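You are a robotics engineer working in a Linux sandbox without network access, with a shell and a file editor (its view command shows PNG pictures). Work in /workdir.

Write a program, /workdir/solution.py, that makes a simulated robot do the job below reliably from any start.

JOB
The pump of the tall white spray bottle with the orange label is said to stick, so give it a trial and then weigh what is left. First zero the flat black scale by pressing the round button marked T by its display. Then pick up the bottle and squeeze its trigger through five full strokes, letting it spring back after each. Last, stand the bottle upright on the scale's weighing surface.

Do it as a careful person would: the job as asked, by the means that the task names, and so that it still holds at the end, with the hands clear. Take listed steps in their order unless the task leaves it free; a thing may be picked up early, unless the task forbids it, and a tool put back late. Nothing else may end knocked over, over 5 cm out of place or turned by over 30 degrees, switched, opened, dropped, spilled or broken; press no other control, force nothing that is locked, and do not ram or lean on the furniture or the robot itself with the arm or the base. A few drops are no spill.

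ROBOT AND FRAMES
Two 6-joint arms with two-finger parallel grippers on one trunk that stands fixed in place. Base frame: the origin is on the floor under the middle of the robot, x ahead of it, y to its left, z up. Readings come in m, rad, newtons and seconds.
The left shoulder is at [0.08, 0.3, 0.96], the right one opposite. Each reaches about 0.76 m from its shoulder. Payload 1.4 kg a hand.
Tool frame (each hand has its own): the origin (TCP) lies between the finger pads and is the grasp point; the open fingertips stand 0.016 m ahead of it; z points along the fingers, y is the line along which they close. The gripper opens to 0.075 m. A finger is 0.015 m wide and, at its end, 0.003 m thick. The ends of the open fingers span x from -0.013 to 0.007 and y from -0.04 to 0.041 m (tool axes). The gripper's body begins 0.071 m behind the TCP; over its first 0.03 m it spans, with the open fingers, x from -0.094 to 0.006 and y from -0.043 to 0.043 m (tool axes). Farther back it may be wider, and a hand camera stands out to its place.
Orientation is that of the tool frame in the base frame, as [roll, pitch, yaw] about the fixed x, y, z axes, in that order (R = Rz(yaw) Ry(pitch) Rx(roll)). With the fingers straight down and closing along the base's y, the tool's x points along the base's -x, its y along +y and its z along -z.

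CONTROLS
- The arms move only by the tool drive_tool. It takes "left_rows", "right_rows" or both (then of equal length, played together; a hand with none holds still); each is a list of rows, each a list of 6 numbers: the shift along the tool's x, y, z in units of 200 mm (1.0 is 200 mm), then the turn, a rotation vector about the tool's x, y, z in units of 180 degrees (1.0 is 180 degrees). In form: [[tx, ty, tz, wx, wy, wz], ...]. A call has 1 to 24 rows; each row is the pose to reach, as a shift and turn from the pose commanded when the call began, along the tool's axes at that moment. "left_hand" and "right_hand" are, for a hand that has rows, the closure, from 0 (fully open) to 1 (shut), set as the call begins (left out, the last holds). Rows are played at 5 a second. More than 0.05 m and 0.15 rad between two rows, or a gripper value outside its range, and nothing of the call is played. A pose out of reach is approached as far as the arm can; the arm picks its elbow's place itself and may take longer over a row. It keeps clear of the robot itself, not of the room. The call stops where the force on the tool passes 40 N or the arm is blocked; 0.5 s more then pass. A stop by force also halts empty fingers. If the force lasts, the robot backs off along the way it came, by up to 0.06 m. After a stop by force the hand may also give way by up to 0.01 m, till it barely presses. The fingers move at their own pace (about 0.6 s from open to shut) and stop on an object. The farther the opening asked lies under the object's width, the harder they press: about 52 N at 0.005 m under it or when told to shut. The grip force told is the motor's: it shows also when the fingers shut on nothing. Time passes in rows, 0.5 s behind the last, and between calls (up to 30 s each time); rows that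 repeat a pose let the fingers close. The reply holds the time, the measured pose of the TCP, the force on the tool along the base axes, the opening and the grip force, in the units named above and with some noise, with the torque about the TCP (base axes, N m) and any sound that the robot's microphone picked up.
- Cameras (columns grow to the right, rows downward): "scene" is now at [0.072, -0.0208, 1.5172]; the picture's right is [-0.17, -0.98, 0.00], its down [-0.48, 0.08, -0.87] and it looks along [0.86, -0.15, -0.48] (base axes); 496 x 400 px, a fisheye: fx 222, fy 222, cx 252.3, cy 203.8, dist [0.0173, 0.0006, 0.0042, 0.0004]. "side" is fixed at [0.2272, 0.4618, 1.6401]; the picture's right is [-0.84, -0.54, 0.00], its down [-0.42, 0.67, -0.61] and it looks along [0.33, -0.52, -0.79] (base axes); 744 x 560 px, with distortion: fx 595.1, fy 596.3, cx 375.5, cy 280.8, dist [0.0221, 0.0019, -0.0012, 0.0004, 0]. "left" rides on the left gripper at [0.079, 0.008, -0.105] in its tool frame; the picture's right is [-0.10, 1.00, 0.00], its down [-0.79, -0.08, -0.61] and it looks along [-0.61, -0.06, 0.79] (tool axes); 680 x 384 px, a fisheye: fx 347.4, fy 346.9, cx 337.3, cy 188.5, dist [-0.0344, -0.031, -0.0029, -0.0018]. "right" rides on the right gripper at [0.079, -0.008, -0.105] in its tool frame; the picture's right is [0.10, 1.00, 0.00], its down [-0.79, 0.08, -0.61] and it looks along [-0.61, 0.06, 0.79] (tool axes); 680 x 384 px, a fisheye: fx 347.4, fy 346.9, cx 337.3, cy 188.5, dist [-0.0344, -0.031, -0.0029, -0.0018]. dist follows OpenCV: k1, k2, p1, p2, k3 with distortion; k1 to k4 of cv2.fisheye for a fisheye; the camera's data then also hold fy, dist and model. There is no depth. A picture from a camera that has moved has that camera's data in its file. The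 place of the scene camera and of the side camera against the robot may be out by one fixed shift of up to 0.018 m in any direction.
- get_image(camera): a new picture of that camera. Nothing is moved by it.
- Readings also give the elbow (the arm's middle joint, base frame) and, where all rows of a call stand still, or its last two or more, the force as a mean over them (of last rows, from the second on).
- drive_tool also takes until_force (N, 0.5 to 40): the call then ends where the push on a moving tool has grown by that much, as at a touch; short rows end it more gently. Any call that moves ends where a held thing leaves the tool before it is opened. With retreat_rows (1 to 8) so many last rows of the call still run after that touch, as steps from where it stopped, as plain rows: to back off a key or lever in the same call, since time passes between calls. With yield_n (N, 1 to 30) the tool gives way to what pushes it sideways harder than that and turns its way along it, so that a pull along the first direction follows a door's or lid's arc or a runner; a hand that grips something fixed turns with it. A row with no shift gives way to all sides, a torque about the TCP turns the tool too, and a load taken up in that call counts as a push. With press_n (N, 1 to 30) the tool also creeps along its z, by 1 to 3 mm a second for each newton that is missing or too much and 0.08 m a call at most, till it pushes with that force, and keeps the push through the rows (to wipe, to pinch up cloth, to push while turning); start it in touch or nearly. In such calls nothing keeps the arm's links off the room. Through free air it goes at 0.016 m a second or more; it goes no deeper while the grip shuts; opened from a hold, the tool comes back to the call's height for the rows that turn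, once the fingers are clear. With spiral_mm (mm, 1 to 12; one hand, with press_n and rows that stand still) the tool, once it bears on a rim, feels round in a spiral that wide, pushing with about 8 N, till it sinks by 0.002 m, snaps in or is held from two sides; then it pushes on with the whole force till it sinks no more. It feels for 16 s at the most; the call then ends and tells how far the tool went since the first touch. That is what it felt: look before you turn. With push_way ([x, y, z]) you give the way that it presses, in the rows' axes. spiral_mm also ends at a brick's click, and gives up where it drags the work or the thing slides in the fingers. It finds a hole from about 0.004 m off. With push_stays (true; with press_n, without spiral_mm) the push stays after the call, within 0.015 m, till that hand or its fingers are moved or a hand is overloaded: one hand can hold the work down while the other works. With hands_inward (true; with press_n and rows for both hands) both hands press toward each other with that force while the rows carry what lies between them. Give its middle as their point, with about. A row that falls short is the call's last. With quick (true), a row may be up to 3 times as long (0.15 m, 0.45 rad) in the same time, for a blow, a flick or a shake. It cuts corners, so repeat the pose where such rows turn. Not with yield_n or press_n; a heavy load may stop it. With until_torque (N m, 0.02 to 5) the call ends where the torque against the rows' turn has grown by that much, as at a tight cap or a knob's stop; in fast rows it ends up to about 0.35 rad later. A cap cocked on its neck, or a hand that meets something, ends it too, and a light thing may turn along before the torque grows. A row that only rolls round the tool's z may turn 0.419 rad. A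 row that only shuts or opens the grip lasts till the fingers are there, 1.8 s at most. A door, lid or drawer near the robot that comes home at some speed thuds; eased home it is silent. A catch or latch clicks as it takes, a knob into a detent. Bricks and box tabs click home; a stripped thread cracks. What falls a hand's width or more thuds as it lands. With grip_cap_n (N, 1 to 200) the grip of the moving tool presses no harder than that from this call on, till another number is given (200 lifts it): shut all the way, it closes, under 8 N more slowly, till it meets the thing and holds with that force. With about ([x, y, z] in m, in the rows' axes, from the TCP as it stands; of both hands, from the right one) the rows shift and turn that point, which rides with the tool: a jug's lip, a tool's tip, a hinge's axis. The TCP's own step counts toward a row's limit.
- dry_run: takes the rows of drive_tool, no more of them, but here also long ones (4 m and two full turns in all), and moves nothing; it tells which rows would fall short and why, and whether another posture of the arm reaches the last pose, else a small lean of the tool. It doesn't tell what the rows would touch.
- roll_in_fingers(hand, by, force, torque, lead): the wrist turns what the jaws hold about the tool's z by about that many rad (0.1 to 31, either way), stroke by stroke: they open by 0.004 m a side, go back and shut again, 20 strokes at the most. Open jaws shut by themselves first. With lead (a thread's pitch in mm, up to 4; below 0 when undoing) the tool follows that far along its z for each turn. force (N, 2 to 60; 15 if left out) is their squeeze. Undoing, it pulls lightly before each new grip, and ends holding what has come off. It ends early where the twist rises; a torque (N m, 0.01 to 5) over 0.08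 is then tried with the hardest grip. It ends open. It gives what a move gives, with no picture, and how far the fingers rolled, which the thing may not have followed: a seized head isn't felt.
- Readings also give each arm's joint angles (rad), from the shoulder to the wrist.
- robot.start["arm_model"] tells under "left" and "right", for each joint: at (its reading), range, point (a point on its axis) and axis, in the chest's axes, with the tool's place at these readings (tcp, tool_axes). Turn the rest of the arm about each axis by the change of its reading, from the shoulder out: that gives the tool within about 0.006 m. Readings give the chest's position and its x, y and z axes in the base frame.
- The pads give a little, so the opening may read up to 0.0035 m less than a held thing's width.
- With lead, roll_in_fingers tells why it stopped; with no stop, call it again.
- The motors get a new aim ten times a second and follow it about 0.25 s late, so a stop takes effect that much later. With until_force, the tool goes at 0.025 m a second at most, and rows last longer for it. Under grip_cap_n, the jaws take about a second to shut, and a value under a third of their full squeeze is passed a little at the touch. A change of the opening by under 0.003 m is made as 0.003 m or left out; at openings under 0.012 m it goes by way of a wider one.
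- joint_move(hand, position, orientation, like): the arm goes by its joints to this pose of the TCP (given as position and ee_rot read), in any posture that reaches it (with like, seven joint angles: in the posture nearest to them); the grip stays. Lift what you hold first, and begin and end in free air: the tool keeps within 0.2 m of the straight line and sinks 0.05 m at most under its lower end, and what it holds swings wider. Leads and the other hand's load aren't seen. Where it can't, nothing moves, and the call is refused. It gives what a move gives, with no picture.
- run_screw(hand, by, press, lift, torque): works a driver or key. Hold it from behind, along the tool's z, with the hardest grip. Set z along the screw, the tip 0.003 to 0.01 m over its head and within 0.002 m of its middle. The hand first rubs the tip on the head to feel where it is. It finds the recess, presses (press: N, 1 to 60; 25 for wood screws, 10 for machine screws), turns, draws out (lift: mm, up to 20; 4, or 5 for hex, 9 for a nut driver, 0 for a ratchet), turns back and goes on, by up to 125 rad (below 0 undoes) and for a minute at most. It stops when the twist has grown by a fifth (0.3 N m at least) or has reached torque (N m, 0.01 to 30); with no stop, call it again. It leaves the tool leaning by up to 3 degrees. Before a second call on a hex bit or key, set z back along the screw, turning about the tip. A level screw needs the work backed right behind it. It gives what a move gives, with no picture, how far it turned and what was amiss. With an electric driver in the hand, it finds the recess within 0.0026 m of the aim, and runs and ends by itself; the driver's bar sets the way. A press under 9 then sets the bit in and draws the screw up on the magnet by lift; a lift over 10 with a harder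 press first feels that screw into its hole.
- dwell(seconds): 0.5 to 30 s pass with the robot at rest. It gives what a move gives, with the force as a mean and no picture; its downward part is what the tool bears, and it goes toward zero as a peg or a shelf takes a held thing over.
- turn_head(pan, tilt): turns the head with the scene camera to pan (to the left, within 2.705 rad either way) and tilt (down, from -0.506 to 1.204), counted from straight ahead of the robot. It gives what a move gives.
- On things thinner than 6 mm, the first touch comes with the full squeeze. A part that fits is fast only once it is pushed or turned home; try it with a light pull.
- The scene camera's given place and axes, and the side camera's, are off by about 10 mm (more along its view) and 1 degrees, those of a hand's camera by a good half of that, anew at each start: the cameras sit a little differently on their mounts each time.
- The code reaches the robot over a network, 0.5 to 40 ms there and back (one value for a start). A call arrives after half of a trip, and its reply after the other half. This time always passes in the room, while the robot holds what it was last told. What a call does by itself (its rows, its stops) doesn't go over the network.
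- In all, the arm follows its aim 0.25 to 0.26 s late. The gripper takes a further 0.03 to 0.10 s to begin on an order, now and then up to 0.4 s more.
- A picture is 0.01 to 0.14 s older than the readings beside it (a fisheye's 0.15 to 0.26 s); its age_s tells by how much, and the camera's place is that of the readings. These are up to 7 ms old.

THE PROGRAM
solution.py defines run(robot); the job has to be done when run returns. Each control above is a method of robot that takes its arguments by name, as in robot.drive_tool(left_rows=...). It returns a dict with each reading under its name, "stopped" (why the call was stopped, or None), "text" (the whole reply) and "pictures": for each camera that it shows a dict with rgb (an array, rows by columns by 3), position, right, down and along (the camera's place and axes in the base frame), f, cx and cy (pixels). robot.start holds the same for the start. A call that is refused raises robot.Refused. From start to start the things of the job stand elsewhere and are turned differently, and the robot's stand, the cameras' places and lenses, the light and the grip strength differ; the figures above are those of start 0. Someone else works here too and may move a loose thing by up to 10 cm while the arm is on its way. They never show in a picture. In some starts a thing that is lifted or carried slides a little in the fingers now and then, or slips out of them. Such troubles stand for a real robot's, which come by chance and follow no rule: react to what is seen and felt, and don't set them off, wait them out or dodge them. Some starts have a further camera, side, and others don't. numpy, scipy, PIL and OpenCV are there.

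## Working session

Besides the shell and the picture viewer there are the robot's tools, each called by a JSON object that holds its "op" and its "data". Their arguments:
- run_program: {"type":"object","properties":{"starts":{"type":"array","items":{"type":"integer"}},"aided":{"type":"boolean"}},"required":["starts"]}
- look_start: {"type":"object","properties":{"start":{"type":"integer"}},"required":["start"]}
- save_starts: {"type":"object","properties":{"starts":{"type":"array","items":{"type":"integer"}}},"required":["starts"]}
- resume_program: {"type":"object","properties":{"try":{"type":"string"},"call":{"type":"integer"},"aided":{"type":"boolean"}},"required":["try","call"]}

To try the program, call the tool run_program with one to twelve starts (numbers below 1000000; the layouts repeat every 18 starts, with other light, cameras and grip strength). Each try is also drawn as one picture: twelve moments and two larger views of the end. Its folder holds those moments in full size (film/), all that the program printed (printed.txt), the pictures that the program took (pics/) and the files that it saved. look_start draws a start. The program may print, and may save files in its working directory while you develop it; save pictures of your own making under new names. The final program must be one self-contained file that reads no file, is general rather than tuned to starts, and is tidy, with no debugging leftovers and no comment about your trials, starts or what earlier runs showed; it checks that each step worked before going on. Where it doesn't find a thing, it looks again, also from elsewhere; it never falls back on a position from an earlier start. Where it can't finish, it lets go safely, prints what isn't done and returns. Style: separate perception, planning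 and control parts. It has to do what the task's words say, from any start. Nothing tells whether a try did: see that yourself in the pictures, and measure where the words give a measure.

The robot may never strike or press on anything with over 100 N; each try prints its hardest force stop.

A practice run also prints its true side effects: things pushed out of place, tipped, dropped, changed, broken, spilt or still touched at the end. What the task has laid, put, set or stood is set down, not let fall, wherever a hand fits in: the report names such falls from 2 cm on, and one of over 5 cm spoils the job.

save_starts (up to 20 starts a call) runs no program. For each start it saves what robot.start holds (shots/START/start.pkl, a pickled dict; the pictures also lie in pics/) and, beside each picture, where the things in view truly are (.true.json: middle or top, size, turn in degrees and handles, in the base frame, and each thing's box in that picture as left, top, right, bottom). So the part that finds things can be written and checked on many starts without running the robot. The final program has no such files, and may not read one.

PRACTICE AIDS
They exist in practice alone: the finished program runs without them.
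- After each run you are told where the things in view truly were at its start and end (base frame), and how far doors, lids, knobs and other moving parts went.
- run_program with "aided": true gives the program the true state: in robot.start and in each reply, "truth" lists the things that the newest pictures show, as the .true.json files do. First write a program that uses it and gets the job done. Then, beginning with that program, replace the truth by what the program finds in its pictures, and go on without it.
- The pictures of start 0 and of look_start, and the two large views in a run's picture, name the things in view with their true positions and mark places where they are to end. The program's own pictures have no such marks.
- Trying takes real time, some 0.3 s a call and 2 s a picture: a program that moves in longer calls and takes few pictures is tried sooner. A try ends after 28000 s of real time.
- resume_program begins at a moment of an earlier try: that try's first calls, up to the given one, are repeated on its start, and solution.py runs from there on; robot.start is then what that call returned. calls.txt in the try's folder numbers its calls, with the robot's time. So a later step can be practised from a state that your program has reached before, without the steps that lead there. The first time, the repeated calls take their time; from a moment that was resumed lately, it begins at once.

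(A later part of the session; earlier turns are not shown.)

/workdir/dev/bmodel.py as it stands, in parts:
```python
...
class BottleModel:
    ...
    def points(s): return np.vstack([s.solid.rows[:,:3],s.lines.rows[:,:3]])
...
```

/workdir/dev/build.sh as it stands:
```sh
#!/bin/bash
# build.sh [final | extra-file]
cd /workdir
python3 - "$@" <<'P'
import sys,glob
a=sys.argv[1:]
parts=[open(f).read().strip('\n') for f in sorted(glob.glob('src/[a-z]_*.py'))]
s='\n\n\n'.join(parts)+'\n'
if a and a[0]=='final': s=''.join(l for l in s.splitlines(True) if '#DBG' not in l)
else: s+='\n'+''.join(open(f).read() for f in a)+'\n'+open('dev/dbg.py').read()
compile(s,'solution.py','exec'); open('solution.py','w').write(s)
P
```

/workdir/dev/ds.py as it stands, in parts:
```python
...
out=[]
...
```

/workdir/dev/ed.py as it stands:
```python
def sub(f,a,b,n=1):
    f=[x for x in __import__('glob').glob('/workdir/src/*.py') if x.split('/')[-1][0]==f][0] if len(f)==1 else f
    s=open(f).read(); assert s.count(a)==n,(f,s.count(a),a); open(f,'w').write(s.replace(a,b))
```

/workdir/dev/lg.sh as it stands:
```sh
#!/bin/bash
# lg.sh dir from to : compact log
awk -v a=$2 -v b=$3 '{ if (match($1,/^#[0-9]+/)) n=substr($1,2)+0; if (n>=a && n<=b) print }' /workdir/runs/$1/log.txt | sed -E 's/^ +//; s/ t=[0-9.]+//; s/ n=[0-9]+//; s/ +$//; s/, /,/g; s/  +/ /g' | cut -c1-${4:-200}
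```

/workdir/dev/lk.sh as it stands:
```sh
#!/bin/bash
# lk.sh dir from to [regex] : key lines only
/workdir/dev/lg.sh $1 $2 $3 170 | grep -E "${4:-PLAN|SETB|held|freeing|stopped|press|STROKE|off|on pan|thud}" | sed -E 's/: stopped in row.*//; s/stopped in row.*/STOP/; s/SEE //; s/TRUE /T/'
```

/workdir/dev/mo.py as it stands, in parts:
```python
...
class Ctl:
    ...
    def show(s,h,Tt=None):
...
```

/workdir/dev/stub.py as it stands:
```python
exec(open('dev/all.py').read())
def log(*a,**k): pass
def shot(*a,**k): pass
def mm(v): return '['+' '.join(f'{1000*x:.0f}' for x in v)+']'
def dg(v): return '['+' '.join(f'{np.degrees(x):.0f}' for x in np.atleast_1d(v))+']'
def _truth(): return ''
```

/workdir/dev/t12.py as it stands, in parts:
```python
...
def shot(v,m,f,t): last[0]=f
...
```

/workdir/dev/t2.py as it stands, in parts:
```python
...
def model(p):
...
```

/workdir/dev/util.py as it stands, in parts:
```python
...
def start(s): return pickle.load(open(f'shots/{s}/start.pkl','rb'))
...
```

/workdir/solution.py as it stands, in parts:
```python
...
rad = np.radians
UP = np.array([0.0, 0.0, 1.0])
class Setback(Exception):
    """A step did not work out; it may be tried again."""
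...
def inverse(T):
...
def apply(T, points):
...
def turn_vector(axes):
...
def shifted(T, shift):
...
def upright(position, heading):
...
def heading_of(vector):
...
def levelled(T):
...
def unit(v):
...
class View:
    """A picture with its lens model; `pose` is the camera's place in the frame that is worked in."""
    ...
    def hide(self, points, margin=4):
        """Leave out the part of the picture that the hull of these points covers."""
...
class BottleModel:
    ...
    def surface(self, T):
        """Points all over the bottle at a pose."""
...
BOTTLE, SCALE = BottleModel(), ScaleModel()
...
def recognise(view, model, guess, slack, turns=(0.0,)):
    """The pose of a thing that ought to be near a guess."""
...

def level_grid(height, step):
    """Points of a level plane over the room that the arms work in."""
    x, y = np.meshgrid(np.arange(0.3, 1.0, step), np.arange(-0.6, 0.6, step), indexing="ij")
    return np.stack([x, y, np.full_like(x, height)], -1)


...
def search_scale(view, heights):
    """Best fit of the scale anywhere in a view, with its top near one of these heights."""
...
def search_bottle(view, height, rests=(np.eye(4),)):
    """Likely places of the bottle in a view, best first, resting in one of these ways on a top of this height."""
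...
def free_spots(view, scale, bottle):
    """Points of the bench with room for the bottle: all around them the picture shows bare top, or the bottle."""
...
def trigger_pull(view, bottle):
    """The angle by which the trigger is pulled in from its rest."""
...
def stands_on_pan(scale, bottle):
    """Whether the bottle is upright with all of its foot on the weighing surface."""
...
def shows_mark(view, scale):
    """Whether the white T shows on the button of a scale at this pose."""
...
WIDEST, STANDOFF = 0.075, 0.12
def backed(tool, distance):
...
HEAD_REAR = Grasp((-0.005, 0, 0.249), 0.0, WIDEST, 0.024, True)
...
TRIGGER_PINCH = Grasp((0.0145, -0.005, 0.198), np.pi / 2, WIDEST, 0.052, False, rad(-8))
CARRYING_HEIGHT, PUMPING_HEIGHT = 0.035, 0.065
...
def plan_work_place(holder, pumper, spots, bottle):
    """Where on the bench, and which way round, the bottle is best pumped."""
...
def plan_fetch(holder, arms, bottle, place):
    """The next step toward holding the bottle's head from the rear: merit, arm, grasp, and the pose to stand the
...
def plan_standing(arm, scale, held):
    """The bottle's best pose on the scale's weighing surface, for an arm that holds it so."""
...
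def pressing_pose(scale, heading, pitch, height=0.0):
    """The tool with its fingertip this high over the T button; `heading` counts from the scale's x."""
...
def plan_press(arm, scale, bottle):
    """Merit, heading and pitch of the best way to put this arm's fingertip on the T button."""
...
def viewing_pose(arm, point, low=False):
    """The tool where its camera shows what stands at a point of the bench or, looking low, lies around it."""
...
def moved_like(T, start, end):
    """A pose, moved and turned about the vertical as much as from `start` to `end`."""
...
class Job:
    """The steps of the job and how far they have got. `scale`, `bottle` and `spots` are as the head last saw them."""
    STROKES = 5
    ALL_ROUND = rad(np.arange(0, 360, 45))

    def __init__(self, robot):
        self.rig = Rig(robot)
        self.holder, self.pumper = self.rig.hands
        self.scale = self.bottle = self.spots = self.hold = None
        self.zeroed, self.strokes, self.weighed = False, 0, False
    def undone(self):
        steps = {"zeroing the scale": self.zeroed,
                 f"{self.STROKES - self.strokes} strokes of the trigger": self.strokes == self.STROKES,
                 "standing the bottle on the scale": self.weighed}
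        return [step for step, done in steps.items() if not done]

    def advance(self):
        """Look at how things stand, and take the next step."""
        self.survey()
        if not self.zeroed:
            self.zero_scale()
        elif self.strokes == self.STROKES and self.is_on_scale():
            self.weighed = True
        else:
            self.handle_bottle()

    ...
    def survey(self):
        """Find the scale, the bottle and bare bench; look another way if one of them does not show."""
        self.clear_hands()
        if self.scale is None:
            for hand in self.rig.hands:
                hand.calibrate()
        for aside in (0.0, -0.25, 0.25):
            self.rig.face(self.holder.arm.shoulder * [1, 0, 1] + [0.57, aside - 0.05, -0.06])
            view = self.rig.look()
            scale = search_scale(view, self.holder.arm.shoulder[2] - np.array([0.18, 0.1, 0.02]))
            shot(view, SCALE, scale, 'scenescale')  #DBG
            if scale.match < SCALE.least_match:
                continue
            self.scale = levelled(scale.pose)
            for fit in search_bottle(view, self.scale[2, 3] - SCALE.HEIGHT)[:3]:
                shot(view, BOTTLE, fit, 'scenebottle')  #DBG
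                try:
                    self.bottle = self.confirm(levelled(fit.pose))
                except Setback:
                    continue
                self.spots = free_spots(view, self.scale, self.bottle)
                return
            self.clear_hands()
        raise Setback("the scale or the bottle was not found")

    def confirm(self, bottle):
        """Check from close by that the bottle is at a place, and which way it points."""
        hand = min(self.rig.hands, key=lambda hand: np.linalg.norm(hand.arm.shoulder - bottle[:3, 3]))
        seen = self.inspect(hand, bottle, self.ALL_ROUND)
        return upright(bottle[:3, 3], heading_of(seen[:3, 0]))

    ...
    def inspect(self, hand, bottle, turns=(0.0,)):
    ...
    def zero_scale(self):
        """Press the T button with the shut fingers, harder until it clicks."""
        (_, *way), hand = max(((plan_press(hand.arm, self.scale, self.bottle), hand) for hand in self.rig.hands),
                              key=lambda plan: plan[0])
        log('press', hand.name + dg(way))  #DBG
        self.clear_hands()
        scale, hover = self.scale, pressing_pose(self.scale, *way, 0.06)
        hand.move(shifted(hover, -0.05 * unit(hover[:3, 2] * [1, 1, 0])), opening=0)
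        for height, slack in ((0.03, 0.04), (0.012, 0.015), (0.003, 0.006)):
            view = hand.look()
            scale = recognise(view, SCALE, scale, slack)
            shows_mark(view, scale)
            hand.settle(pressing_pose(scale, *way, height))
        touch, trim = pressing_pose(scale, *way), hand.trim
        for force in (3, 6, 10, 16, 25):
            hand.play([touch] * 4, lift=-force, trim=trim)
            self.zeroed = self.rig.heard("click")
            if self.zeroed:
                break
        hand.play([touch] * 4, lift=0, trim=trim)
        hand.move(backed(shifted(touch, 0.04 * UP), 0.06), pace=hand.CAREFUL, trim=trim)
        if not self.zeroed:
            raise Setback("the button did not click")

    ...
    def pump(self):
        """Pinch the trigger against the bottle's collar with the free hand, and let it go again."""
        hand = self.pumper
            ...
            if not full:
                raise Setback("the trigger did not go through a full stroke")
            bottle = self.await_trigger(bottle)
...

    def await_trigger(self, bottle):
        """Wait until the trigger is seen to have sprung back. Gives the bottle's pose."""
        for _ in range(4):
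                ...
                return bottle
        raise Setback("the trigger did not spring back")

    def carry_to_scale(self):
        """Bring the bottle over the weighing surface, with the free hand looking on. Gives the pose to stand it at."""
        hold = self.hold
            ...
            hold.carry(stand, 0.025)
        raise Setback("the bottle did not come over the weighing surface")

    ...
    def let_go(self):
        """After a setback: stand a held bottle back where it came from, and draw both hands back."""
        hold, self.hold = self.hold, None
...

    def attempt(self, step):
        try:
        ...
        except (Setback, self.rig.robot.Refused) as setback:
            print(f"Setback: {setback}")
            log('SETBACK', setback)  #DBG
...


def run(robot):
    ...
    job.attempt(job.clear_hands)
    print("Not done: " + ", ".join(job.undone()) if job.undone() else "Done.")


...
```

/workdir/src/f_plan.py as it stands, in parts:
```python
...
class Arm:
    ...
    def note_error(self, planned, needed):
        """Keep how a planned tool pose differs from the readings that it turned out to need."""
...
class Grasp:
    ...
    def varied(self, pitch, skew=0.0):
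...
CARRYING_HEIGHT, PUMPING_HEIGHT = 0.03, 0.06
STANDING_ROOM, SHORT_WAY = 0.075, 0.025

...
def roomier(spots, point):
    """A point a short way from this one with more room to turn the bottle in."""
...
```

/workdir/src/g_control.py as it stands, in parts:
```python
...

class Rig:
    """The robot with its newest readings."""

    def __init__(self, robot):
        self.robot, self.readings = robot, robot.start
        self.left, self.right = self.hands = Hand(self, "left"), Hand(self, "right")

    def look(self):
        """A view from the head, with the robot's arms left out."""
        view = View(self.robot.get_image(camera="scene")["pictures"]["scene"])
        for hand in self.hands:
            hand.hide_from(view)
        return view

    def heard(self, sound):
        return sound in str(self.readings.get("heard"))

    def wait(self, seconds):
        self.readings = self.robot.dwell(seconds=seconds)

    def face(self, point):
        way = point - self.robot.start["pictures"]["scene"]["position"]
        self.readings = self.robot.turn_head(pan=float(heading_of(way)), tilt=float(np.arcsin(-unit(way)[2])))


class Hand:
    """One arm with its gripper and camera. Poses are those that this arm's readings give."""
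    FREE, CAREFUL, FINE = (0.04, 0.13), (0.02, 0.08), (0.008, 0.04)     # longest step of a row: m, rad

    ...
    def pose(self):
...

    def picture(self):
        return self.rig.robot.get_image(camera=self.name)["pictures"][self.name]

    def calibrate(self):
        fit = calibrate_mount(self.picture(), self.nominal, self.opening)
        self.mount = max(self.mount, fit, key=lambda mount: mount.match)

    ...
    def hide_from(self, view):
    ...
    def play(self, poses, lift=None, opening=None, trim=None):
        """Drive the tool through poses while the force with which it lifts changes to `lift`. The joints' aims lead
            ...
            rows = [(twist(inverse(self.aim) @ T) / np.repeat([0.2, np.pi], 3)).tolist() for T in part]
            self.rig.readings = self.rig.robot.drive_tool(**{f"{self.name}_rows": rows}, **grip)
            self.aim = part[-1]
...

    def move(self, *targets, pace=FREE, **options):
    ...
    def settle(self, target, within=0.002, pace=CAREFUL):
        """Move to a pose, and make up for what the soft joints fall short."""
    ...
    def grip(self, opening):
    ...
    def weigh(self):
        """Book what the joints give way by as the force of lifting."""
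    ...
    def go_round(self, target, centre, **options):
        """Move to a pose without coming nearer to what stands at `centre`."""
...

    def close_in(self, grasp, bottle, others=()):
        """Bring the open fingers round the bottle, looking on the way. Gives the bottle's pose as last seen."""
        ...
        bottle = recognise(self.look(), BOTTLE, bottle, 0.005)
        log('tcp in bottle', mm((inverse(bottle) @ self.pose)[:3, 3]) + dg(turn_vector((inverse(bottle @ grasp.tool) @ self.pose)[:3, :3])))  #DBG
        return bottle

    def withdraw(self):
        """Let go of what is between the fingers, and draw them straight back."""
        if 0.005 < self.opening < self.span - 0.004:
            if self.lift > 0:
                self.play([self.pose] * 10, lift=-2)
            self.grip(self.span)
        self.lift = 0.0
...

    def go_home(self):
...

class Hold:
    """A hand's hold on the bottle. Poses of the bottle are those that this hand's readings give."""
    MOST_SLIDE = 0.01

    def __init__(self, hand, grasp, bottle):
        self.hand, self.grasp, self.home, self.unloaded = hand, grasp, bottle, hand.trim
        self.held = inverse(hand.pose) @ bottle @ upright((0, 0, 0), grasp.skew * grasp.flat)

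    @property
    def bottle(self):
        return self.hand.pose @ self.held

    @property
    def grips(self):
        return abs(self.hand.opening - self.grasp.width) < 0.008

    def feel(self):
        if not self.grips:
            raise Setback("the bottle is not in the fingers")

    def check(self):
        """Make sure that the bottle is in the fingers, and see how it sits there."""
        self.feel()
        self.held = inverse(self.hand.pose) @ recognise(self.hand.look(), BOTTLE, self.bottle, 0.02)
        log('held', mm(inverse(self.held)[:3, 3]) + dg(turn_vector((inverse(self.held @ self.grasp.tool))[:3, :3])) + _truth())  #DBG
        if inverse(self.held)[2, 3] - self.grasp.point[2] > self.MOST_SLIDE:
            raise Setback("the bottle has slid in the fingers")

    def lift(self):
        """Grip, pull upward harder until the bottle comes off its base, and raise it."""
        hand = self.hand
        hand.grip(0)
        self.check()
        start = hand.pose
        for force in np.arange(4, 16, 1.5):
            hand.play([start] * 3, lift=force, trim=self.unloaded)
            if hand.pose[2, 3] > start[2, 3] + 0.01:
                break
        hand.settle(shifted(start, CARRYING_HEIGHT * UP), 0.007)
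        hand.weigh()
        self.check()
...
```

```bash
cd /workdir && python3 - <<'P'
exec(open('dev/ed.py').read())
s=open('src/g_control.py').read()
i,j=s.index('class Rig'),s.index('class Hand')
s=s[:i]+'''class Rig:
    """The robot with its newest readings, and the number of clicks heard so far."""

    def __init__(self, robot):
        self.robot, self.readings, self.clicks = robot, robot.start, 0
        self.left, self.right = self.hands = Hand(self, "left"), Hand(self, "right")

    def ask(self, control, **arguments):
        reply = getattr(self.robot, control)(**arguments)
        self.clicks += str(reply.get("heard")).count("click")
        if control != "get_image":
            self.readings = reply
        return reply

    def picture(self, camera):
        return self.ask("get_image", camera=camera)["pictures"][camera]

    def look(self, point):
        """A view from the head toward a point, with the robot's arms left out."""
        way = unit(point - self.robot.start["pictures"]["scene"]["position"])
        self.ask("turn_head", pan=float(heading_of(way)), tilt=float(np.arcsin(-way[2])))
        view = View(self.picture("scene"))
        for hand in self.hands:
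            hand.hide_from(view)
        return view


'''+s[j:]
i,j=s.index('    def close_in'),s.index('    def withdraw')
s=s[:i]+'''    def inspect(self, point, low=False):
        """A view of a point of the bench from close by."""
        self.move(viewing_pose(self.arm, point, low), opening=WIDEST)
        return self.look()

    def close_in(self, grasp, expected):
        """Bring the open fingers round the bottle, looking on the way. Gives the bottle's pose as last seen."""
        bottle = recognise(self.inspect(expected[:3, 3]), BOTTLE, expected, 0.04)
        check_place(BOTTLE, bottle, expected)
        self.go_round(backed(bottle @ grasp.tool, STANDOFF), bottle[:3, 3], opening=grasp.opening)
        bottle = recognise(self.look(), BOTTLE, bottle, 0.03)
        for distance, within in ((0.06, 0.008), (0.025, 0.005), (0, 0.0035)):
            for _ in range(4):
                check_place(BOTTLE, bottle, expected)
                self.arm.note_error(expected @ grasp.tool, bottle @ grasp.tool)
                self.settle(backed(bottle @ grasp.tool, distance), within / 2)
                bottle = recognise(self.look(), BOTTLE, bottle, 2 * within)
                if np.linalg.norm((backed(bottle @ grasp.tool, distance) - self.pose)[:3, 3]) < within:
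                    break
            else:
                raise Setback("the fingers did not come round the bottle")
        log('tcp in bottle', mm((inverse(bottle) @ self.pose)[:3, 3]) + dg(turn_vector((inverse(bottle @ grasp.tool) @ self.pose)[:3, :3])))  #DBG
        return bottle

'''+s[j:]
i=s.index('class Hold')
s=s[:i]+'''class Hold:
    """A hand's hold on the bottle. Poses of the bottle are those that this hand's readings give."""
    MOST_SLIDE = 0.01

    def __init__(self, hand, grasp, bottle):
        self.hand, self.grasp, self.home, self.unloaded = hand, grasp, bottle, hand.trim
        self.held = inverse(hand.pose) @ bottle @ upright((0, 0, 0), grasp.skew * grasp.flat)
        self.lifted = False

    @property
    def bottle(self):
        return self.hand.pose @ self.held

    @property
    def grips(self):
        return abs(self.hand.opening - self.grasp.width) < 0.008

    def feel(self):
        if not self.grips:
            raise Setback("the bottle is not in the fingers")

    def check(self):
        """Make sure that the bottle is in the fingers, and see how it sits there."""
        self.feel()
        self.held = inverse(self.hand.pose) @ recognise(self.hand.look(), BOTTLE, self.bottle, 0.012)
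        log('held', mm(inverse(self.held)[:3, 3]) + dg(turn_vector((inverse(self.held @ self.grasp.tool))[:3, :3])) + _truth())  #DBG
        if inverse(self.held)[2, 3] - self.grasp.point[2] > self.MOST_SLIDE:
            raise Setback("the bottle has slid in the fingers")

    def take(self):
        self.hand.grip(0)
        self.check()

    def spin(self, place):
        """Turn the bottle while it stands."""
        self.hand.move(place @ inverse(self.held), pace=self.hand.CAREFUL, trim=self.unloaded)
        self.feel()

    def lift(self):
        """Pull upward harder until the bottle comes off its base, and raise it a little."""
        hand, start, self.lifted = self.hand, self.hand.pose, True
        for force in np.arange(4, 16, 1.5):
            hand.play([start] * 3, lift=force, trim=self.unloaded)
            if hand.pose[2, 3] > start[2, 3] + 0.01:
                break
        hand.settle(shifted(start, 0.02 * UP), 0.008)
        hand.weigh()
        self.check()

    def carry(self, place, height):
        """Bring the bottle to this height over a place, rising before it goes sideways."""
        target = shifted(place, height * UP) @ inverse(self.held)
        self.hand.settle(shifted(self.hand.pose, max(0, (target - self.hand.pose)[2, 3]) * UP), 0.01)
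        self.hand.settle(target, 0.007)
        self.check()

    def put_down(self, place):
        """Lower the bottle until its base bears it."""
        tool = place @ inverse(self.held)
        self.hand.settle(shifted(tool, 0.008 * UP), 0.006)
        self.hand.play([tool] * 6, lift=-2, trim=self.unloaded)
        self.lifted = False

    def put_back(self):
        """Stand a lifted bottle where it was taken from, whichever way it points now."""
        if self.lifted and self.grips:
            place = moved_like(self.home, self.home, pose(self.home[:3, 3], self.bottle[:3, :3]))
            if np.linalg.norm((self.bottle - self.home)[:2, 3]) > 0.03:
                place = self.home
                self.hand.settle(shifted(place, (CARRYING_HEIGHT + SCALE.HEIGHT) * UP) @ inverse(self.held), 0.01)
            self.put_down(place)

    def release(self):
        """Open the fingers; at the collar, centre them on it before they open fully beside the trigger."""
        hand, grasp, bottle = self.hand, self.grasp, self.bottle
        if self.grips and not grasp.flat:
            hand.grip(grasp.width + 0.012)
            for _ in range(3):
                bottle = recognise(hand.look(), BOTTLE, bottle, 0.012)
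                centred = pose(apply(bottle, grasp.point), hand.pose[:3, :3])
                log('freeing', mm((inverse(bottle) @ hand.pose)[:3, 3]) + dg(turn_vector((inverse(bottle @ grasp.tool) @ hand.pose)[:3, :3])) + _truth())  #DBG
                if np.linalg.norm((centred - hand.pose)[:3, 3]) < 0.005:
                    break
                hand.settle(centred, 0.003)
        hand.grip(grasp.opening)
'''
open('src/g_control.py','w').write(s)
sub('g','''    def picture(self):
        return self.rig.robot.get_image(camera=self.name)["pictures"][self.name]

''','')
sub('g','self.picture()','self.rig.picture(self.name)',2)
sub('g','self.rig.readings = self.rig.robot.drive_tool(**{f"{self.name}_rows": rows}, **grip)','self.rig.ask("drive_tool", **{f"{self.name}_rows": rows}, **grip)')
sub('e','def level_grid','''def check_place(model, seen, expected):
    """Make sure that a thing is where the plan has it, give or take what the cameras disagree by."""
    if np.linalg.norm((apply(seen, model.pivot) - apply(expected, model.pivot))[:2]) > 0.055:
        raise Setback(f"the {model.name} has been moved")


def level_grid''')
P
cat > src/h_job.py <<'P'
# ======================================================================== the job

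class Job:
    """The steps of the job and how far they have got. `scale`, `bottle` and `spots` are as the head last saw them."""
    STROKES = 5
    ALL_ROUND = rad(np.arange(0, 360, 45))

    def __init__(self, robot):
        self.rig = Rig(robot)
        self.holder, self.pumper = self.rig.hands
        self.scale = self.bottle = self.spots = self.hold = None
        self.front = np.inf
        self.zeroed, self.strokes, self.weighed = False, 0, False

    def undone(self):
        steps = {"zeroing the scale": self.zeroed,
                 f"{self.STROKES - self.strokes} strokes of the trigger": self.strokes == self.STROKES,
                 "standing the bottle on the scale": self.weighed}
        return [step for step, done in steps.items() if not done]

    def advance(self):
        """Look at how things stand, and take the next step."""
        self.survey()
        if not self.zeroed:
            self.zero_scale()
        elif self.strokes == self.STROKES and self.is_on_scale():
            self.weighed = True
        else:
            self.handle_bottle()

    def clear_hands(self, but=None):
        for hand in self.rig.hands:
            if hand is not but:
                hand.go_home()

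    def survey(self):
        """Find the scale, the bottle and bare bench; look another way if one of them does not show."""
        self.clear_hands()
        if self.scale is None:
            for hand in self.rig.hands:
                hand.calibrate()
        shoulder = self.holder.arm.shoulder
        for aside in (0.0, -0.25, 0.25):
            view = self.rig.look(shoulder * [1, 0, 1] + [0.57, aside - 0.05, -0.06])
            scale = search_scale(view, shoulder[2] - np.array([0.18, 0.1, 0.02]))
            shot(view, SCALE, scale, 'scenescale')  #DBG
            if scale.match < SCALE.least_match:
                continue
            self.scale = levelled(scale.pose)
            for fit in search_bottle(view, self.scale[2, 3] - SCALE.HEIGHT)[:3]:
                shot(view, BOTTLE, fit, 'scenebottle')  #DBG
                try:
                    self.bottle = self.confirm(levelled(fit.pose))
                except Setback:
                    continue
                self.front = min(self.front, self.scale[0, 3] - SCALE.HALF[0], self.bottle[0, 3] - 0.015)
                self.spots = free_spots(view, self.scale, self.bottle, self.front)
                return
            self.clear_hands()
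        raise Setback("the scale or the bottle was not found")

    def confirm(self, bottle):
        """Check from close by that the bottle is at a place, and which way it points."""
        hand = min(self.rig.hands, key=lambda hand: np.linalg.norm(hand.arm.shoulder - bottle[:3, 3]))
        self.clear_hands(but=hand)
        seen = recognise(hand.inspect(bottle[:3, 3]), BOTTLE, bottle, 0.03, self.ALL_ROUND)
        check_place(BOTTLE, seen, bottle)
        return upright(bottle[:3, 3], heading_of(seen[:3, 0]))

    def zero_scale(self):
        """Press the T button with the shut fingers, harder until it clicks."""
        (_, *way), hand = max(((plan_press(hand.arm, self.scale, self.bottle), hand) for hand in self.rig.hands),
                              key=lambda plan: plan[0])
        log('press', hand.name + dg(way))  #DBG
        self.clear_hands()
        scale, hover, clicks = self.scale, pressing_pose(self.scale, *way, 0.06), self.rig.clicks
        hand.move(shifted(hover, -0.05 * unit(hover[:3, 2] * [1, 1, 0])), opening=0)
        for height, slack in ((0.03, 0.04), (0.012, 0.015), (0.004, 0.008)):
            view = hand.look()
            scale = recognise(view, SCALE, scale, slack)
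            check_place(SCALE, scale, self.scale)
            if not shows_mark(view, scale):
                raise Setback("the T does not show on the button")
            hand.settle(pressing_pose(scale, *way, height))
        touch, trim = pressing_pose(scale, *way), hand.trim
        for force in (3, 6, 10, 16, 25):
            if self.rig.clicks == clicks:
                hand.play([touch] * 4, lift=-force, trim=trim)
        self.zeroed = self.rig.clicks > clicks
        hand.play([touch] * 4, lift=0, trim=trim)
        hand.move(backed(shifted(touch, 0.04 * UP), 0.06), pace=hand.CAREFUL, trim=trim)
        if not self.zeroed:
            raise Setback("the button did not click")

    def handle_bottle(self):
        """Take the bottle: to pump and weigh it or, while it points the wrong way for that, to stand it anew."""
        hands = {hand.arm: hand for hand in self.rig.hands}
        place = plan_work_place(self.holder.arm, self.pumper.arm, HEAD_REAR, self.spots, self.bottle, STANDING_ROOM)
        merit, arm, grasp, stand = plan_fetch(self.holder.arm, hands, self.bottle, place)
        log('PLAN', f'{hands[arm].name} {merit:.2f} grasp{dg([grasp.heading, grasp.skew, grasp.pitch])} place{mm(place[:3, 3])} stand{None if stand is None else mm(stand[:2, 3] - self.bottle[:2, 3]) + dg(heading_of(stand[:3, 0]))}')  #DBG
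        hand = hands[arm]
        self.clear_hands(but=hand)
        hold = self.hold = Hold(hand, grasp, hand.close_in(grasp, self.bottle))
        hold.take()
        if stand is None:
            hold.lift()
            if self.strokes < self.STROKES:
                self.pump()
            hold.put_down(self.carry_to_scale())
        elif np.allclose(stand[:3, 3], self.bottle[:3, 3]):
            stand[:3, 3] = roomier(self.spots, stand[:3, 3])
            hold.spin(moved_like(hold.home, self.bottle, stand))
        else:
            hold.lift()
            hold.carry(self.as_held(stand), CARRYING_HEIGHT)
            hold.put_down(self.as_held(stand))
        hold.release()
        self.hold = None
        hand.withdraw()

    def as_held(self, place):
        """A pose of the bottle that the head sees, as the readings of the holding arm will give it."""
        T = moved_like(self.hold.home, self.bottle, place)
        T[:2, 3] = place[:2, 3] + np.clip((T - place)[:2, 3], -0.02, 0.02)
        return T

    def pump(self):
        """Hold the bottle up; with the free hand, pinch its trigger against its collar and let it go again."""
        hand, hold = self.pumper, self.hold
        place = plan_work_place(hold.hand.arm, hand.arm, hold.grasp.varied(hold.grasp.pitch), self.spots, self.bottle,
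                                PUMPING_ROOM)
        log('PLAN', f'pump {mm(place[:3, 3])}{dg(heading_of(place[:3, 0]))}')  #DBG
        hold.carry(self.as_held(place), CARRYING_HEIGHT)
        hold.carry(self.as_held(place), PUMPING_HEIGHT)
        bottle = hand.close_in(TRIGGER_PINCH, shifted(place, PUMPING_HEIGHT * UP))
        hanging = (hold.hand.pose - bottle)[2, 3]
        while self.strokes < self.STROKES:
            hold.feel()
            clicks = self.rig.clicks
            hand.grip(0)
            full = self.rig.clicks > clicks or self.see_trigger(bottle)[1] > rad(19)
            self.strokes += full
            log('STROKE', f'{self.strokes} {hand.opening} {self.rig.clicks - clicks}')  #DBG
            hand.grip(WIDEST)
            if not full:
                raise Setback("the trigger did not go through a full stroke")
            bottle = self.await_trigger(bottle)
            if (hold.hand.pose - bottle)[2, 3] > hanging + Hold.MOST_SLIDE:
                raise Setback("the bottle has slid in the fingers")
            hand.settle(bottle @ TRIGGER_PINCH.tool)
        hand.withdraw()
        hand.go_home()

    def see_trigger(self, bottle):
        """The bottle's pose, and by how much its trigger is pulled."""
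        view = self.pumper.look()
        bottle = recognise(view, BOTTLE, bottle, 0.008)
        log('tcp in bottle', mm((inverse(bottle) @ self.pumper.pose)[:3, 3]))  #DBG
        return bottle, trigger_pull(view, bottle)

    def await_trigger(self, bottle):
        """Wait until the trigger is seen to have sprung back. Gives the bottle's pose."""
        for _ in range(4):
            self.rig.ask("dwell", seconds=0.5)
            self.hold.feel()
            bottle, pull = self.see_trigger(bottle)
            if pull < rad(5):
                return bottle
        raise Setback("the trigger did not spring back")

    def carry_to_scale(self):
        """Bring the bottle over the weighing surface, with the free hand looking on. Gives the pose to stand it at."""
        hold = self.hold
        stand = plan_standing(hold.hand.arm, self.scale, hold.held)
        on_scale, stand = inverse(self.scale) @ stand, self.as_held(stand)
        hold.carry(stand, CARRYING_HEIGHT)
        for _ in range(4):
            view = self.pumper.inspect(apply(self.scale, SCALE.PAN), low=True)
            bottle = recognise(view, BOTTLE, hold.bottle, 0.04)
            view.hide(BOTTLE.surface(bottle))
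            goal = recognise(view, SCALE, self.scale, 0.05) @ on_scale
            stand = hold.bottle @ inverse(bottle) @ goal
            log('off', mm((inverse(goal) @ bottle)[:3, 3]) + dg(turn_vector((inverse(goal) @ bottle)[:3, :3])))  #DBG
            if np.linalg.norm((inverse(goal) @ bottle)[:2, 3]) < 0.008:
                return stand
            hold.carry(stand, 0.02)
        raise Setback("the bottle did not come over the weighing surface")

    def is_on_scale(self):
        if np.linalg.norm((inverse(self.scale) @ self.bottle)[:2, 3]) > SCALE.HALF[0]:
            return False
        self.clear_hands(but=self.holder)
        view = self.holder.inspect(self.bottle[:3, 3], low=True)
        bottle = recognise(view, BOTTLE, self.bottle, 0.04)
        view.hide(BOTTLE.surface(bottle))
        return stands_on_pan(recognise(view, SCALE, self.scale, 0.04), bottle)

    def let_go(self):
        """After a setback: stand a held bottle back where it came from, and draw both hands back."""
        hold, self.hold = self.hold, None
        steps = [hand.withdraw for hand in self.rig.hands if hold is None or hand is not hold.hand]
        if hold is not None:
            steps += [hold.put_back, hold.release, hold.hand.withdraw]
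        for step in steps:
            self.attempt(step)

    def attempt(self, step):
        try:
            step()
            return True
        except (Setback, self.rig.robot.Refused) as setback:
            print(f"Setback: {setback}")
            log('SETBACK', setback)  #DBG
            return False


def run(robot):
    job, setbacks = Job(robot), 0
    for _ in range(30):
        setbacks = 0 if job.attempt(job.advance) else setbacks + 1
        if setbacks:
            job.let_go()
        if setbacks == 10 or not job.undone():
            break
    job.attempt(job.clear_hands)
    print("Not done: " + ", ".join(job.undone()) if job.undone() else "Done.")
P
python3 - <<'P'
exec(open('/workdir/dev/ed.py').read())
sub('f','STANDING_ROOM, SHORT_WAY = 0.075, 0.025','STANDING_ROOM, PUMPING_ROOM, SHORT_WAY = 0.075, 0.06, 0.025')
P
dev/build.sh && python3 -m pyflakes solution.py 2>/dev/null | head
```

```text
(no output)
```

```bash
cd /workdir && python3 - <<'P'
exec(open('/workdir/dev/ed.py').read())
sub('g','''            if self.lift > 0:
                self.play([self.pose] * 10, lift=-2)
            self.grip(self.span)''','''            self.grip(self.span)''')
sub('g','''        hand, grasp, bottle = self.hand, self.grasp, self.bottle
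        if self.grips and not grasp.flat:
            hand.grip(grasp.width + 0.012)
''','''        hand, grasp = self.hand, self.grasp
        if self.grips and hand.lift > 0:
            hand.play([hand.pose] * 10, lift=-2)
        if self.grips and not grasp.flat:
            bottle = self.bottle
            hand.grip(grasp.width + 0.012)
''')
P
dev/build.sh
```

```text
(no output)
```

{"op": "run_program", "data": {"starts": [4,7,13], "aided": true}}

```text
start 4: the program ran to its end; ended at 336 s after 225 calls; force stops 0; side effects: none; picture: runs/010_start4/film.png
truly, at the start (base frame, m): parts scale tare button middle [0.529, 0.045, 0.879], slid to -0.0 (shut 0.0, open 0.002); spray bottle middle [0.566, -0.223, 0.995], turned 33.0 degrees; spray bottle trigger middle [0.535, -0.243, 1.085], turned to -0.0 degrees (shut 0.0, open 20.0); parts scale pan top [0.633, 0.1, 0.878], turned -90.0 degrees; big nut middle [0.55, 0.48, 0.864], turned -50.0 degrees; parts scale middle [0.615, 0.1, 0.869], turned -90.0 degrees; long bolt middle [0.591, 0.531, 0.865], turned 20.0 degrees; big nut middle [0.642, 0.505, 0.864], turned -70.0 degrees; big nut middle [0.66, 0.485, 0.864], turned -90.0 degrees; wire brush middle [0.756, 0.27, 0.88], turned -88.0 degrees; left workbench drawer middle [0.729, 0.369, 0.735], slid to 0.0 (shut 0.0, open 0.544); long bolt middle [0.647, 0.568, 0.865], turned -138.0 degrees; right workbench drawer middle [0.729, -0.369, 0.735], slid to 0.0 (shut 0.0, open 0.544); long bolt middle [0.698, 0.518, 0.865], turned -98.0 degrees; cross screwdriver middle [0.775, -0.38, 0.875], turned 98.0 degrees; hammer middle [0.798, -0.09, 0.876], turned -93.0 degrees
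truly, at the end (base frame, m): parts scale tare button middle [0.529, 0.045, 0.879], slid to -0.0 (shut 0.0, open 0.002); spray bottle middle [0.642, 0.101, 1.013], turned 160.0 degrees; spray bottle trigger middle [0.677, 0.089, 1.103], turned to -0.0 degrees (shut 0.0, open 20.0); parts scale pan top [0.633, 0.1, 0.878], turned -90.0 degrees; big nut middle [0.55, 0.48, 0.864], turned -50.0 degrees; parts scale middle [0.615, 0.1, 0.869], turned -90.0 degrees; long bolt middle [0.591, 0.531, 0.865], turned 20.0 degrees; big nut middle [0.642, 0.505, 0.864], turned -70.0 degrees; big nut middle [0.66, 0.485, 0.864], turned -90.0 degrees; vice screw bar middle [0.41, 0.7, 0.906], turned to 0.0 degrees (shut 0.0, open 200.0); vice jaw middle [0.485, 0.7, 0.93], slid to 0.0 (shut 0.0, open 0.08)
truly, parts that move: parts scale tare button slides from 0 (shut) to 2 (open) mm: -0 at the start, -0 to 2 on the way, -0 at the end; spray bottle trigger turns from 0 (shut) to 20 (open) degrees: -0 at the start, -0 to 20 on the way, -0 at the end; left workbench drawer slides from 0 (shut) to 544 (open) mm: 0 at the start, 0 to 0 on the way, 0 at the end; right workbench drawer slides from 0 (shut) to 544 (open) mm: 0 at the start, 0 to 0 on the way, 0 at the end; vice screw bar turns from 0 (shut) to 200 (open) degrees: 0 at the start, 0 to 0 on the way, 0 at the end; vice jaw slides from 0 (shut) to 80 (open) mm: 0 at the start, 0 to 0 on the way, 0 at the end; bracket bolt turns from 0 (shut) to 200 (open) degrees: 0 at the start, 0 to 0 on the way, 0 at the end; started nail slides from 0 (shut) to 24 (open) mm: 0 at the start, 0 to 0 on the way, 0 at the end
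Setback: a pose is out of the right arm's reach
Setback: a pose is out of the right arm's reach
Setback: the bottle has slid in the fingers
Done.
calls 225 t=336 cpu=83

start 7: the program ran to its end; ended at 279 s after 199 calls; force stops 0; side effects: none; picture: runs/010_start7/film.png
truly, at the start (base frame, m): parts scale tare button middle [0.579, -0.005, 0.879], slid to -0.0 (shut 0.0, open 0.002); spray bottle middle [0.643, -0.144, 0.995], turned 175.0 degrees; spray bottle trigger middle [0.68, -0.148, 1.085], turned to -0.0 degrees (shut 0.0, open 20.0); parts scale pan top [0.683, 0.05, 0.878], turned -90.0 degrees; big nut middle [0.6, 0.43, 0.864], turned -50.0 degrees; long bolt middle [0.641, 0.481, 0.865], turned 20.0 degrees; big nut middle [0.692, 0.455, 0.864], turned -70.0 degrees; big nut middle [0.71, 0.435, 0.864], turned -90.0 degrees; vice screw bar middle [0.46, 0.65, 0.906], turned to 0.0 degrees (shut 0.0, open 200.0); parts scale middle [0.665, 0.05, 0.869], turned -90.0 degrees; long bolt middle [0.697, 0.518, 0.865], turned -138.0 degrees; vice jaw middle [0.535, 0.65, 0.93], slid to 0.0 (shut 0.0, open 0.08); long bolt middle [0.748, 0.468, 0.865], turned -98.0 degrees; left workbench drawer middle [0.779, 0.319, 0.735], slid to 0.0 (shut 0.0, open 0.544); right workbench drawer middle [0.779, -0.419, 0.735], slid to 0.0 (shut 0.0, open 0.544); wire brush middle [0.806, 0.22, 0.88], turned -88.0 degrees
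truly, at the end (base frame, m): parts scale tare button middle [0.579, -0.005, 0.879], slid to -0.0 (shut 0.0, open 0.002); spray bottle middle [0.69, 0.056, 1.013], turned 161.0 degrees; spray bottle trigger middle [0.725, 0.044, 1.103], turned to -0.0 degrees (shut 0.0, open 20.0); parts scale pan top [0.683, 0.05, 0.878], turned -90.0 degrees; big nut middle [0.6, 0.43, 0.864], turned -50.0 degrees; long bolt middle [0.641, 0.481, 0.865], turned 20.0 degrees; vice jaw middle [0.535, 0.65, 0.93], slid to 0.0 (shut 0.0, open 0.08); big nut middle [0.692, 0.455, 0.864], turned -70.0 degrees
truly, parts that move: parts scale tare button slides from 0 (shut) to 2 (open) mm: -0 at the start, -0 to 1.5 on the way, -0 at the end; spray bottle trigger turns from 0 (shut) to 20 (open) degrees: -0 at the start, -0 to 20 on the way, -0 at the end; vice screw bar turns from 0 (shut) to 200 (open) degrees: 0 at the start, 0 to 0 on the way, 0 at the end; vice jaw slides from 0 (shut) to 80 (open) mm: 0 at the start, 0 to 0 on the way, 0 at the end; left workbench drawer slides from 0 (shut) to 544 (open) mm: 0 at the start, 0 to 0 on the way, 0 at the end; right workbench drawer slides from 0 (shut) to 544 (open) mm: 0 at the start, 0 to 0 on the way, 0 at the end; bracket bolt turns from 0 (shut) to 200 (open) degrees: 0 at the start, 0 to 0 on the way, 0 at the end; started nail slides from 0 (shut) to 24 (open) mm: 0 at the start, 0 to 0 on the way, 0 at the end
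Setback: the right arm was stopped: stopped in row 2 (right hand): the arm was blocked; the commanded pose is now the measured one
Done.
calls 199 t=279 cpu=62

start 13: the program ran to its end; ended at 272 s after 172 calls; force stops 0; side effects: none; picture: runs/010_start13/film.png
truly, at the start (base frame, m): parts scale tare button middle [0.579, 0.045, 0.879], slid to -0.0 (shut 0.0, open 0.002); spray bottle middle [0.568, -0.063, 0.995], turned -64.0 degrees; spray bottle trigger middle [0.552, -0.03, 1.085], turned to -0.0 degrees (shut 0.0, open 20.0); parts scale pan top [0.683, 0.1, 0.878], turned -90.0 degrees; long bolt middle [0.641, 0.531, 0.865], turned 20.0 degrees; parts scale middle [0.665, 0.1, 0.869], turned -90.0 degrees; big nut middle [0.692, 0.505, 0.864], turned -70.0 degrees; long bolt middle [0.697, 0.568, 0.865], turned -138.0 degrees; long bolt middle [0.748, 0.518, 0.865], turned -98.0 degrees; wire brush middle [0.806, 0.27, 0.88], turned -88.0 degrees; right workbench drawer middle [0.779, -0.369, 0.735], slid to 0.0 (shut 0.0, open 0.544); left workbench drawer middle [0.779, 0.369, 0.735], slid to 0.0 (shut 0.0, open 0.544); vice jaw middle [0.535, 0.7, 0.93], slid to 0.0 (shut 0.0, open 0.08); cross screwdriver middle [0.825, -0.38, 0.875], turned 98.0 degrees
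truly, at the end (base frame, m): parts scale tare button middle [0.579, 0.045, 0.879], slid to -0.0 (shut 0.0, open 0.002); spray bottle middle [0.688, 0.101, 1.013], turned 161.0 degrees; spray bottle trigger middle [0.723, 0.09, 1.103], turned to -0.0 degrees (shut 0.0, open 20.0); parts scale pan top [0.683, 0.1, 0.878], turned -90.0 degrees; big nut middle [0.6, 0.48, 0.864], turned -50.0 degrees; long bolt middle [0.641, 0.531, 0.865], turned 20.0 degrees; parts scale middle [0.665, 0.1, 0.869], turned -90.0 degrees
truly, parts that move: parts scale tare button slides from 0 (shut) to 2 (open) mm: -0 at the start, -0 to 2 on the way, -0 at the end; spray bottle trigger turns from 0 (shut) to 20 (open) degrees: -0 at the start, -0 to 20 on the way, -0 at the end; right workbench drawer slides from 0 (shut) to 544 (open) mm: 0 at the start, 0 to 0 on the way, 0 at the end; left workbench drawer slides from 0 (shut) to 544 (open) mm: 0 at the start, 0 to 0 on the way, 0 at the end; vice jaw slides from 0 (shut) to 80 (open) mm: 0 at the start, 0 to 0 on the way, 0 at the end; vice screw bar turns from 0 (shut) to 200 (open) degrees: 0 at the start, 0 to 0 on the way, 0 at the end; bracket bolt turns from 0 (shut) to 200 (open) degrees: 0 at the start, 0 to 0 on the way, 0 at the end; started nail slides from 0 (shut) to 24 (open) mm: 0 at the start, 0 to 0 on the way, 0 at the end
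Setback: the bottle is not where it was expected
Done.
calls 172 t=272 cpu=66
```

```bash
cd /workdir && for s in 4 7 13; do echo == $s; dev/lk.sh runs/010_start$s 0 999 'PLAN|SETB|held|freeing|stopped|press|off|on pan|thud|tcp in' | cut -c1-150; done
```

```text
== 4
== 7
== 13awk: fatal: cannot open file `/workdir/runs/runs/010_start4/log.txt' for reading: No such file or directory
awk: fatal: cannot open file `/workdir/runs/runs/010_start7/log.txt' for reading: No such file or directory
awk: fatal: cannot open file `/workdir/runs/runs/010_start13/log.txt' for reading: No such file or directory
```

```bash
cd /workdir && cat dev/lg.sh; for s in 4 7 13; do echo == $s; dev/lk.sh 010_start$s 0 999 'PLAN|SETB|held|freeing|stopped|press|off|on pan|thud' | cut -c1-130; done
```

```text
#!/bin/bash
# lg.sh dir from to : compact log
awk -v a=$2 -v b=$3 '{ if (match($1,/^#[0-9]+/)) n=substr($1,2)+0; if (n>=a && n<=b) print }' /workdir/runs/$1/log.txt | sed -E 's/^ +//; s/ t=[0-9.]+//; s/ n=[0-9]+//; s/ +$//; s/, /,/g; s/  +/ /g' | cut -c1-${4:-200}
== 4
#8 press left[-30 50]
#29 PLAN right 0.66 grasp[180 0 -10] place[560 -95 839] stand[0 127][-107]
#48 held [9 -1 251][0 0 -0] T[566 -224] y-147 t0 f0
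#55 held [9 -1 250][0 0 -0] T[567 -222] y-147 t1 f12
#59 held [8 -2 250][0 1 -0] T[570 -101] y-109 t1 f26
#62 SETBACK a pose is out of the right arm's reach
#62 SETBACK a pose is out of the right arm's reach
#67 PLAN right 0.80 grasp[90 0 0] place[560 -80 840] stand[0 0][-44]
#79 held [0 -8 198][-2 -3 -0] T[566 -105] y-115 t0 f0
#83 freeing [-6 -13 198][-1 -1 -2] T[566 -95] y-41 t1 f0
#86 freeing [1 -8 199][-1 -2 -2] T[568 -93] y-41 t0 f0
#93 PLAN left 0.98 grasp[0 0 -10] place[560 -90 839] standNone
#110 held [-4 -1 249][-1 2 1] T[568 -93] y-40 t0 f0
#116 held [-4 -1 250][-1 1 1] T[570 -96] y-40 t2 f6
#116 PLAN pump [545 -80 839][-39]
#120 held [-3 -1 255][-0 1 1] T[551 -85] y-40 t1 f19
#123 held [-3 -1 256][-1 0 1] T[550 -86] y-41 t1 f53
#163 held [-4 0 265][-2 -0 -0] T[635 89] y-20 t1 f39
#163 SETBACK the bottle has slid in the fingers
#175 PLAN left 0.98 grasp[0 0 -10] place[560 -75 839] standNone
#194 held [-3 -1 255][-1 -2 1] T[569 -100] y-37 t0 f0
#200 held [-3 -1 255][-1 -1 1] T[570 -102] y-37 t1 f5
#204 held [-1 -0 261][-2 -0 1] T[631 91] y-19 t2 f37
#206 off [-5 -15 24][-0 0 1]
#209 held [-1 -0 261][-3 -0 1] T[642 104] y-20 t1 f39
#211 off [2 1 25][-0 -0 0]
#224 on pan [7 -1 0][2 -28]
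== 7
#8 press left[-29 46]
#26 PLAN right 0.77 grasp[0 0 -10] place[615 -105 853] stand[-23 20][-25]
#44 held [-3 1 251][-1 -0 -1] T[643 -145] y-5 t0 f0
#50 r p=[620 -146 1139] e=[3 1 -18][-0 1 -0] Fz=-1 o=24.0 L10.0 STOP
#50 SETBACK the right arm was stopped
#62 PLAN right 0.79 grasp[0 0 0] place[615 -90 854] stand[-19 38][-23]
#77 held [-5 -0 253][1 0 1] T[641 -147] y-1 t0 f0
#83 held [-5 -0 253][2 0 1] T[646 -145] y-1 t2 f7
#87 held [-4 1 254][-2 -2 -1] T[621 -112] y-22 t4 f28
#96 PLAN left 0.92 grasp[0 0 -10] place[615 -100 855] standNone
#119 held [-3 0 253][-1 -0 0] T[626 -125] y-19 t0 f0
#125 held [-4 -1 252][-0 -3 1] T[630 -125] y-18 t2 f8
#125 PLAN pump [600 -90 855][-37]
#128 held [-3 -1 254][0 -1 1] T[612 -117] y-39 t2 f19
#131 held [-3 -1 253][-1 -0 1] T[609 -115] y-40 t2 f56
#179 held [-3 -0 253][0 3 0] T[698 48] y-22 t3 f46
#181 off [16 3 37][3 -3 -2]
#184 held [-4 -1 253][-0 3 0] T[693 54] y-20 t1 f33
#186 off [2 3 19][-0 0 -0]
#198 on pan [3 7 2][1 -19]
== 13
#8 press left[-55 40]
#25 PLAN right 0.71 grasp[-90 0 0] place[610 -40 854] stand[0 0][67]
#43 held [-0 4 194][-1 -1 -0] T[568 -63] y116 t0 f0
#46 SETBACK the bottle is not where it was expected
#53 PLAN left 0.81 grasp[-90 0 -10] place[610 -35 854] stand[0 0][13]
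#77 held [-0 5 201][-2 -1 -1] T[588 -54] y71 t0 f0
#80 freeing [0 -0 200][1 -1 -2] T[606 -50] y12 t0 f0
#87 PLAN left 0.86 grasp[0 0 -10] place[610 -35 852] standNone
#100 held [-5 -1 250][1 1 1] T[606 -49] y13 t0 f0
#108 held [-5 -1 250][1 1 1] T[608 -50] y13 t0 f15
#108 PLAN pump [595 -25 852][-32]
#112 held [-5 -1 250][-0 1 1] T[604 -44] y-35 t0 f30
#115 held [-5 -1 257][0 1 1] T[604 -43] y-35 t1 f50
#153 held [-5 -1 257][0 2 0] T[693 109] y-23 t2 f45
#155 off [5 7 32][-0 -2 -3]
#157 held [-6 0 257][-0 2 0] T[693 106] y-20 t1 f37
#159 off [4 5 23][0 -1 -0]
#171 on pan [-3 3 2][0 -21]
```

```bash
cd /workdir && dev/lg.sh 010_start4 55 66 150; echo; dev/lg.sh 010_start7 44 53 150; echo; dev/lg.sh 010_start13 40 48 150; rm -f v/a.png; python3 dev/mt.py v/a.png 2 0.6 runs/010_start13/fit_043_bottle.jpg runs/010_start13/fit_046_bottle.jpg
```

```text
#55 SEE bottle m=0.41 s=260 [585 -222 1062] up[-0 -2] h[-146] TRUE [567 -222] y-147 t1 f12
#55 held [9 -1 250][0 0 -0] TRUE [567 -222] y-147 t1 f12
#56 r p=[576 -227 1129] e=[-0 0 3][-0 -0 0] Fz=-10 o=24.0 L8.1
#57 r p=[579 -106 1140] e=[-3 -2 14][0 -1 -1] Fz=-8 o=24.0 L8.1
#58 r p=[581 -104 1131] e=[0 -1 4][0 -1 -0] Fz=-7 o=24.0 L8.1
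#59 SEE bottle m=0.42 s=268 [585 -96 1081] up[0 -2] h[-108] TRUE [570 -101] y-109 t1 f26
#59 held [8 -2 250][0 1 -0] TRUE [570 -101] y-109 t1 f26
#60 r p=[580 -101 1107] e=[-0 1 3][0 0 0] Fz=-6 o=24.0 L8.1
#61 r p=[580 -102 1102] e=[-1 0 5][0 0 1] Fz=4 o=24.0 L-2.0
#62 r p=[582 -101 1090] e=[3 1 -11][-0 1 0] Fz=2 o=75.0 L-2.0
#62 SETBACK a pose is out of the right arm's reach
#62 SETBACK a pose is out of the right arm's reach
#63 r p=[329 -300 1038] e=[-1 -0 -12][-0 2 1] Fz=1 o=75.0
#65 SEE scenescale m=0.84 s=257 [522 48 859] up[0 -0] h[0]
#65 SEE scenebottle m=0.42 s=152 [558 -102 1040] up[0 0] h[-111] TRUE [566 -105] y-115 t0 f0
#66 r p=[370 -181 1048] e=[-3 -2 -1][0 0 -1] Fz=-2 o=75.0

#44 SEE bottle m=0.40 s=229 [625 -146 1087] up[-6 -4] h[-4] TRUE [643 -145] y-5 t0 f0
#44 held [-3 1 251][-1 -0 -1] TRUE [643 -145] y-5 t0 f0
#45 r p=[617 -147 1140] e=[-0 0 3][-0 -0 0] Fz=-1 o=24.0 L4.0
#46 r p=[616 -147 1141] e=[-1 0 4][-0 -1 0] Fz=-2 o=24.0 L5.5
#47 r p=[616 -147 1142] e=[-1 0 5][-0 -1 0] Fz=-5 o=24.0 L7.0
#48 r p=[616 -146 1143] e=[-1 1 6][-0 -1 0] Fz=-6 o=24.0 L8.5
#49 r p=[616 -147 1148] e=[-1 1 10][1 -2 1] Fz=-8 o=24.0 L10.0
#50 r p=[620 -146 1139] e=[3 1 -18][-0 1 -0] Fz=-1 o=24.0 L10.0 stopped in row 2 (right hand): the arm was blocked; the commanded pose is now the meas
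#50 SETBACK the right arm was stopped: stopped in row 2 (right hand): the arm was blocked; the commanded pose is now the measured one
#51 r p=[619 -142 1139] e=[2 3 -7][1 2 1] Fz=-1 o=24.0
#52 r p=[617 -143 1140] e=[0 2 -7][0 1 0] Fz=-1 o=24.0
#53 r p=[617 -143 1140] e=[-0 2 -6][-0 1 0] Fz=-2 o=24.0

#40 r p=[571 -66 1052] e=[-0 -0 -2][-0 0 0] Fz=-0 o=49.9
#41 SEE bottle m=0.39 s=337 [576 -64 1055] up[1 5] h[117] TRUE [568 -63] y116 t0 f0
#41 tcp in bottle [1 5 196][1 -2 0]
#42 r p=[572 -66 1051] e=[0 0 -1][0 -0 0] Fz=0 o=32.3
#43 SEE bottle m=0.40 s=287 [575 -63 1057] up[1 4] h[115] TRUE [568 -63] y116 t0 f0
#43 held [-0 4 194][-1 -1 -0] TRUE [568 -63] y116 t0 f0
#44 r p=[603 -67 1053] e=[-1 7 4][1 -1 2] Fz=-0 o=32.3
#45 r p=[602 -69 1053] e=[-1 -2 -0][-0 0 -1] Fz=0 o=44.5
#46 SEE bottle m=0.22 s=178 [604 -64 1056] up[4 -0] h[69] TRUE [596 -57] y70 t3 f-1
#46 SETBACK the bottle is not where it was expected
#47 r p=[602 -69 1053] e=[-0 -0 -0][-0 0 0] Fz=-0 o=50.6
#48 r p=[495 -28 1050] e=[5 -1 -8][-1 1 -1] Fz=0 o=50.6
```

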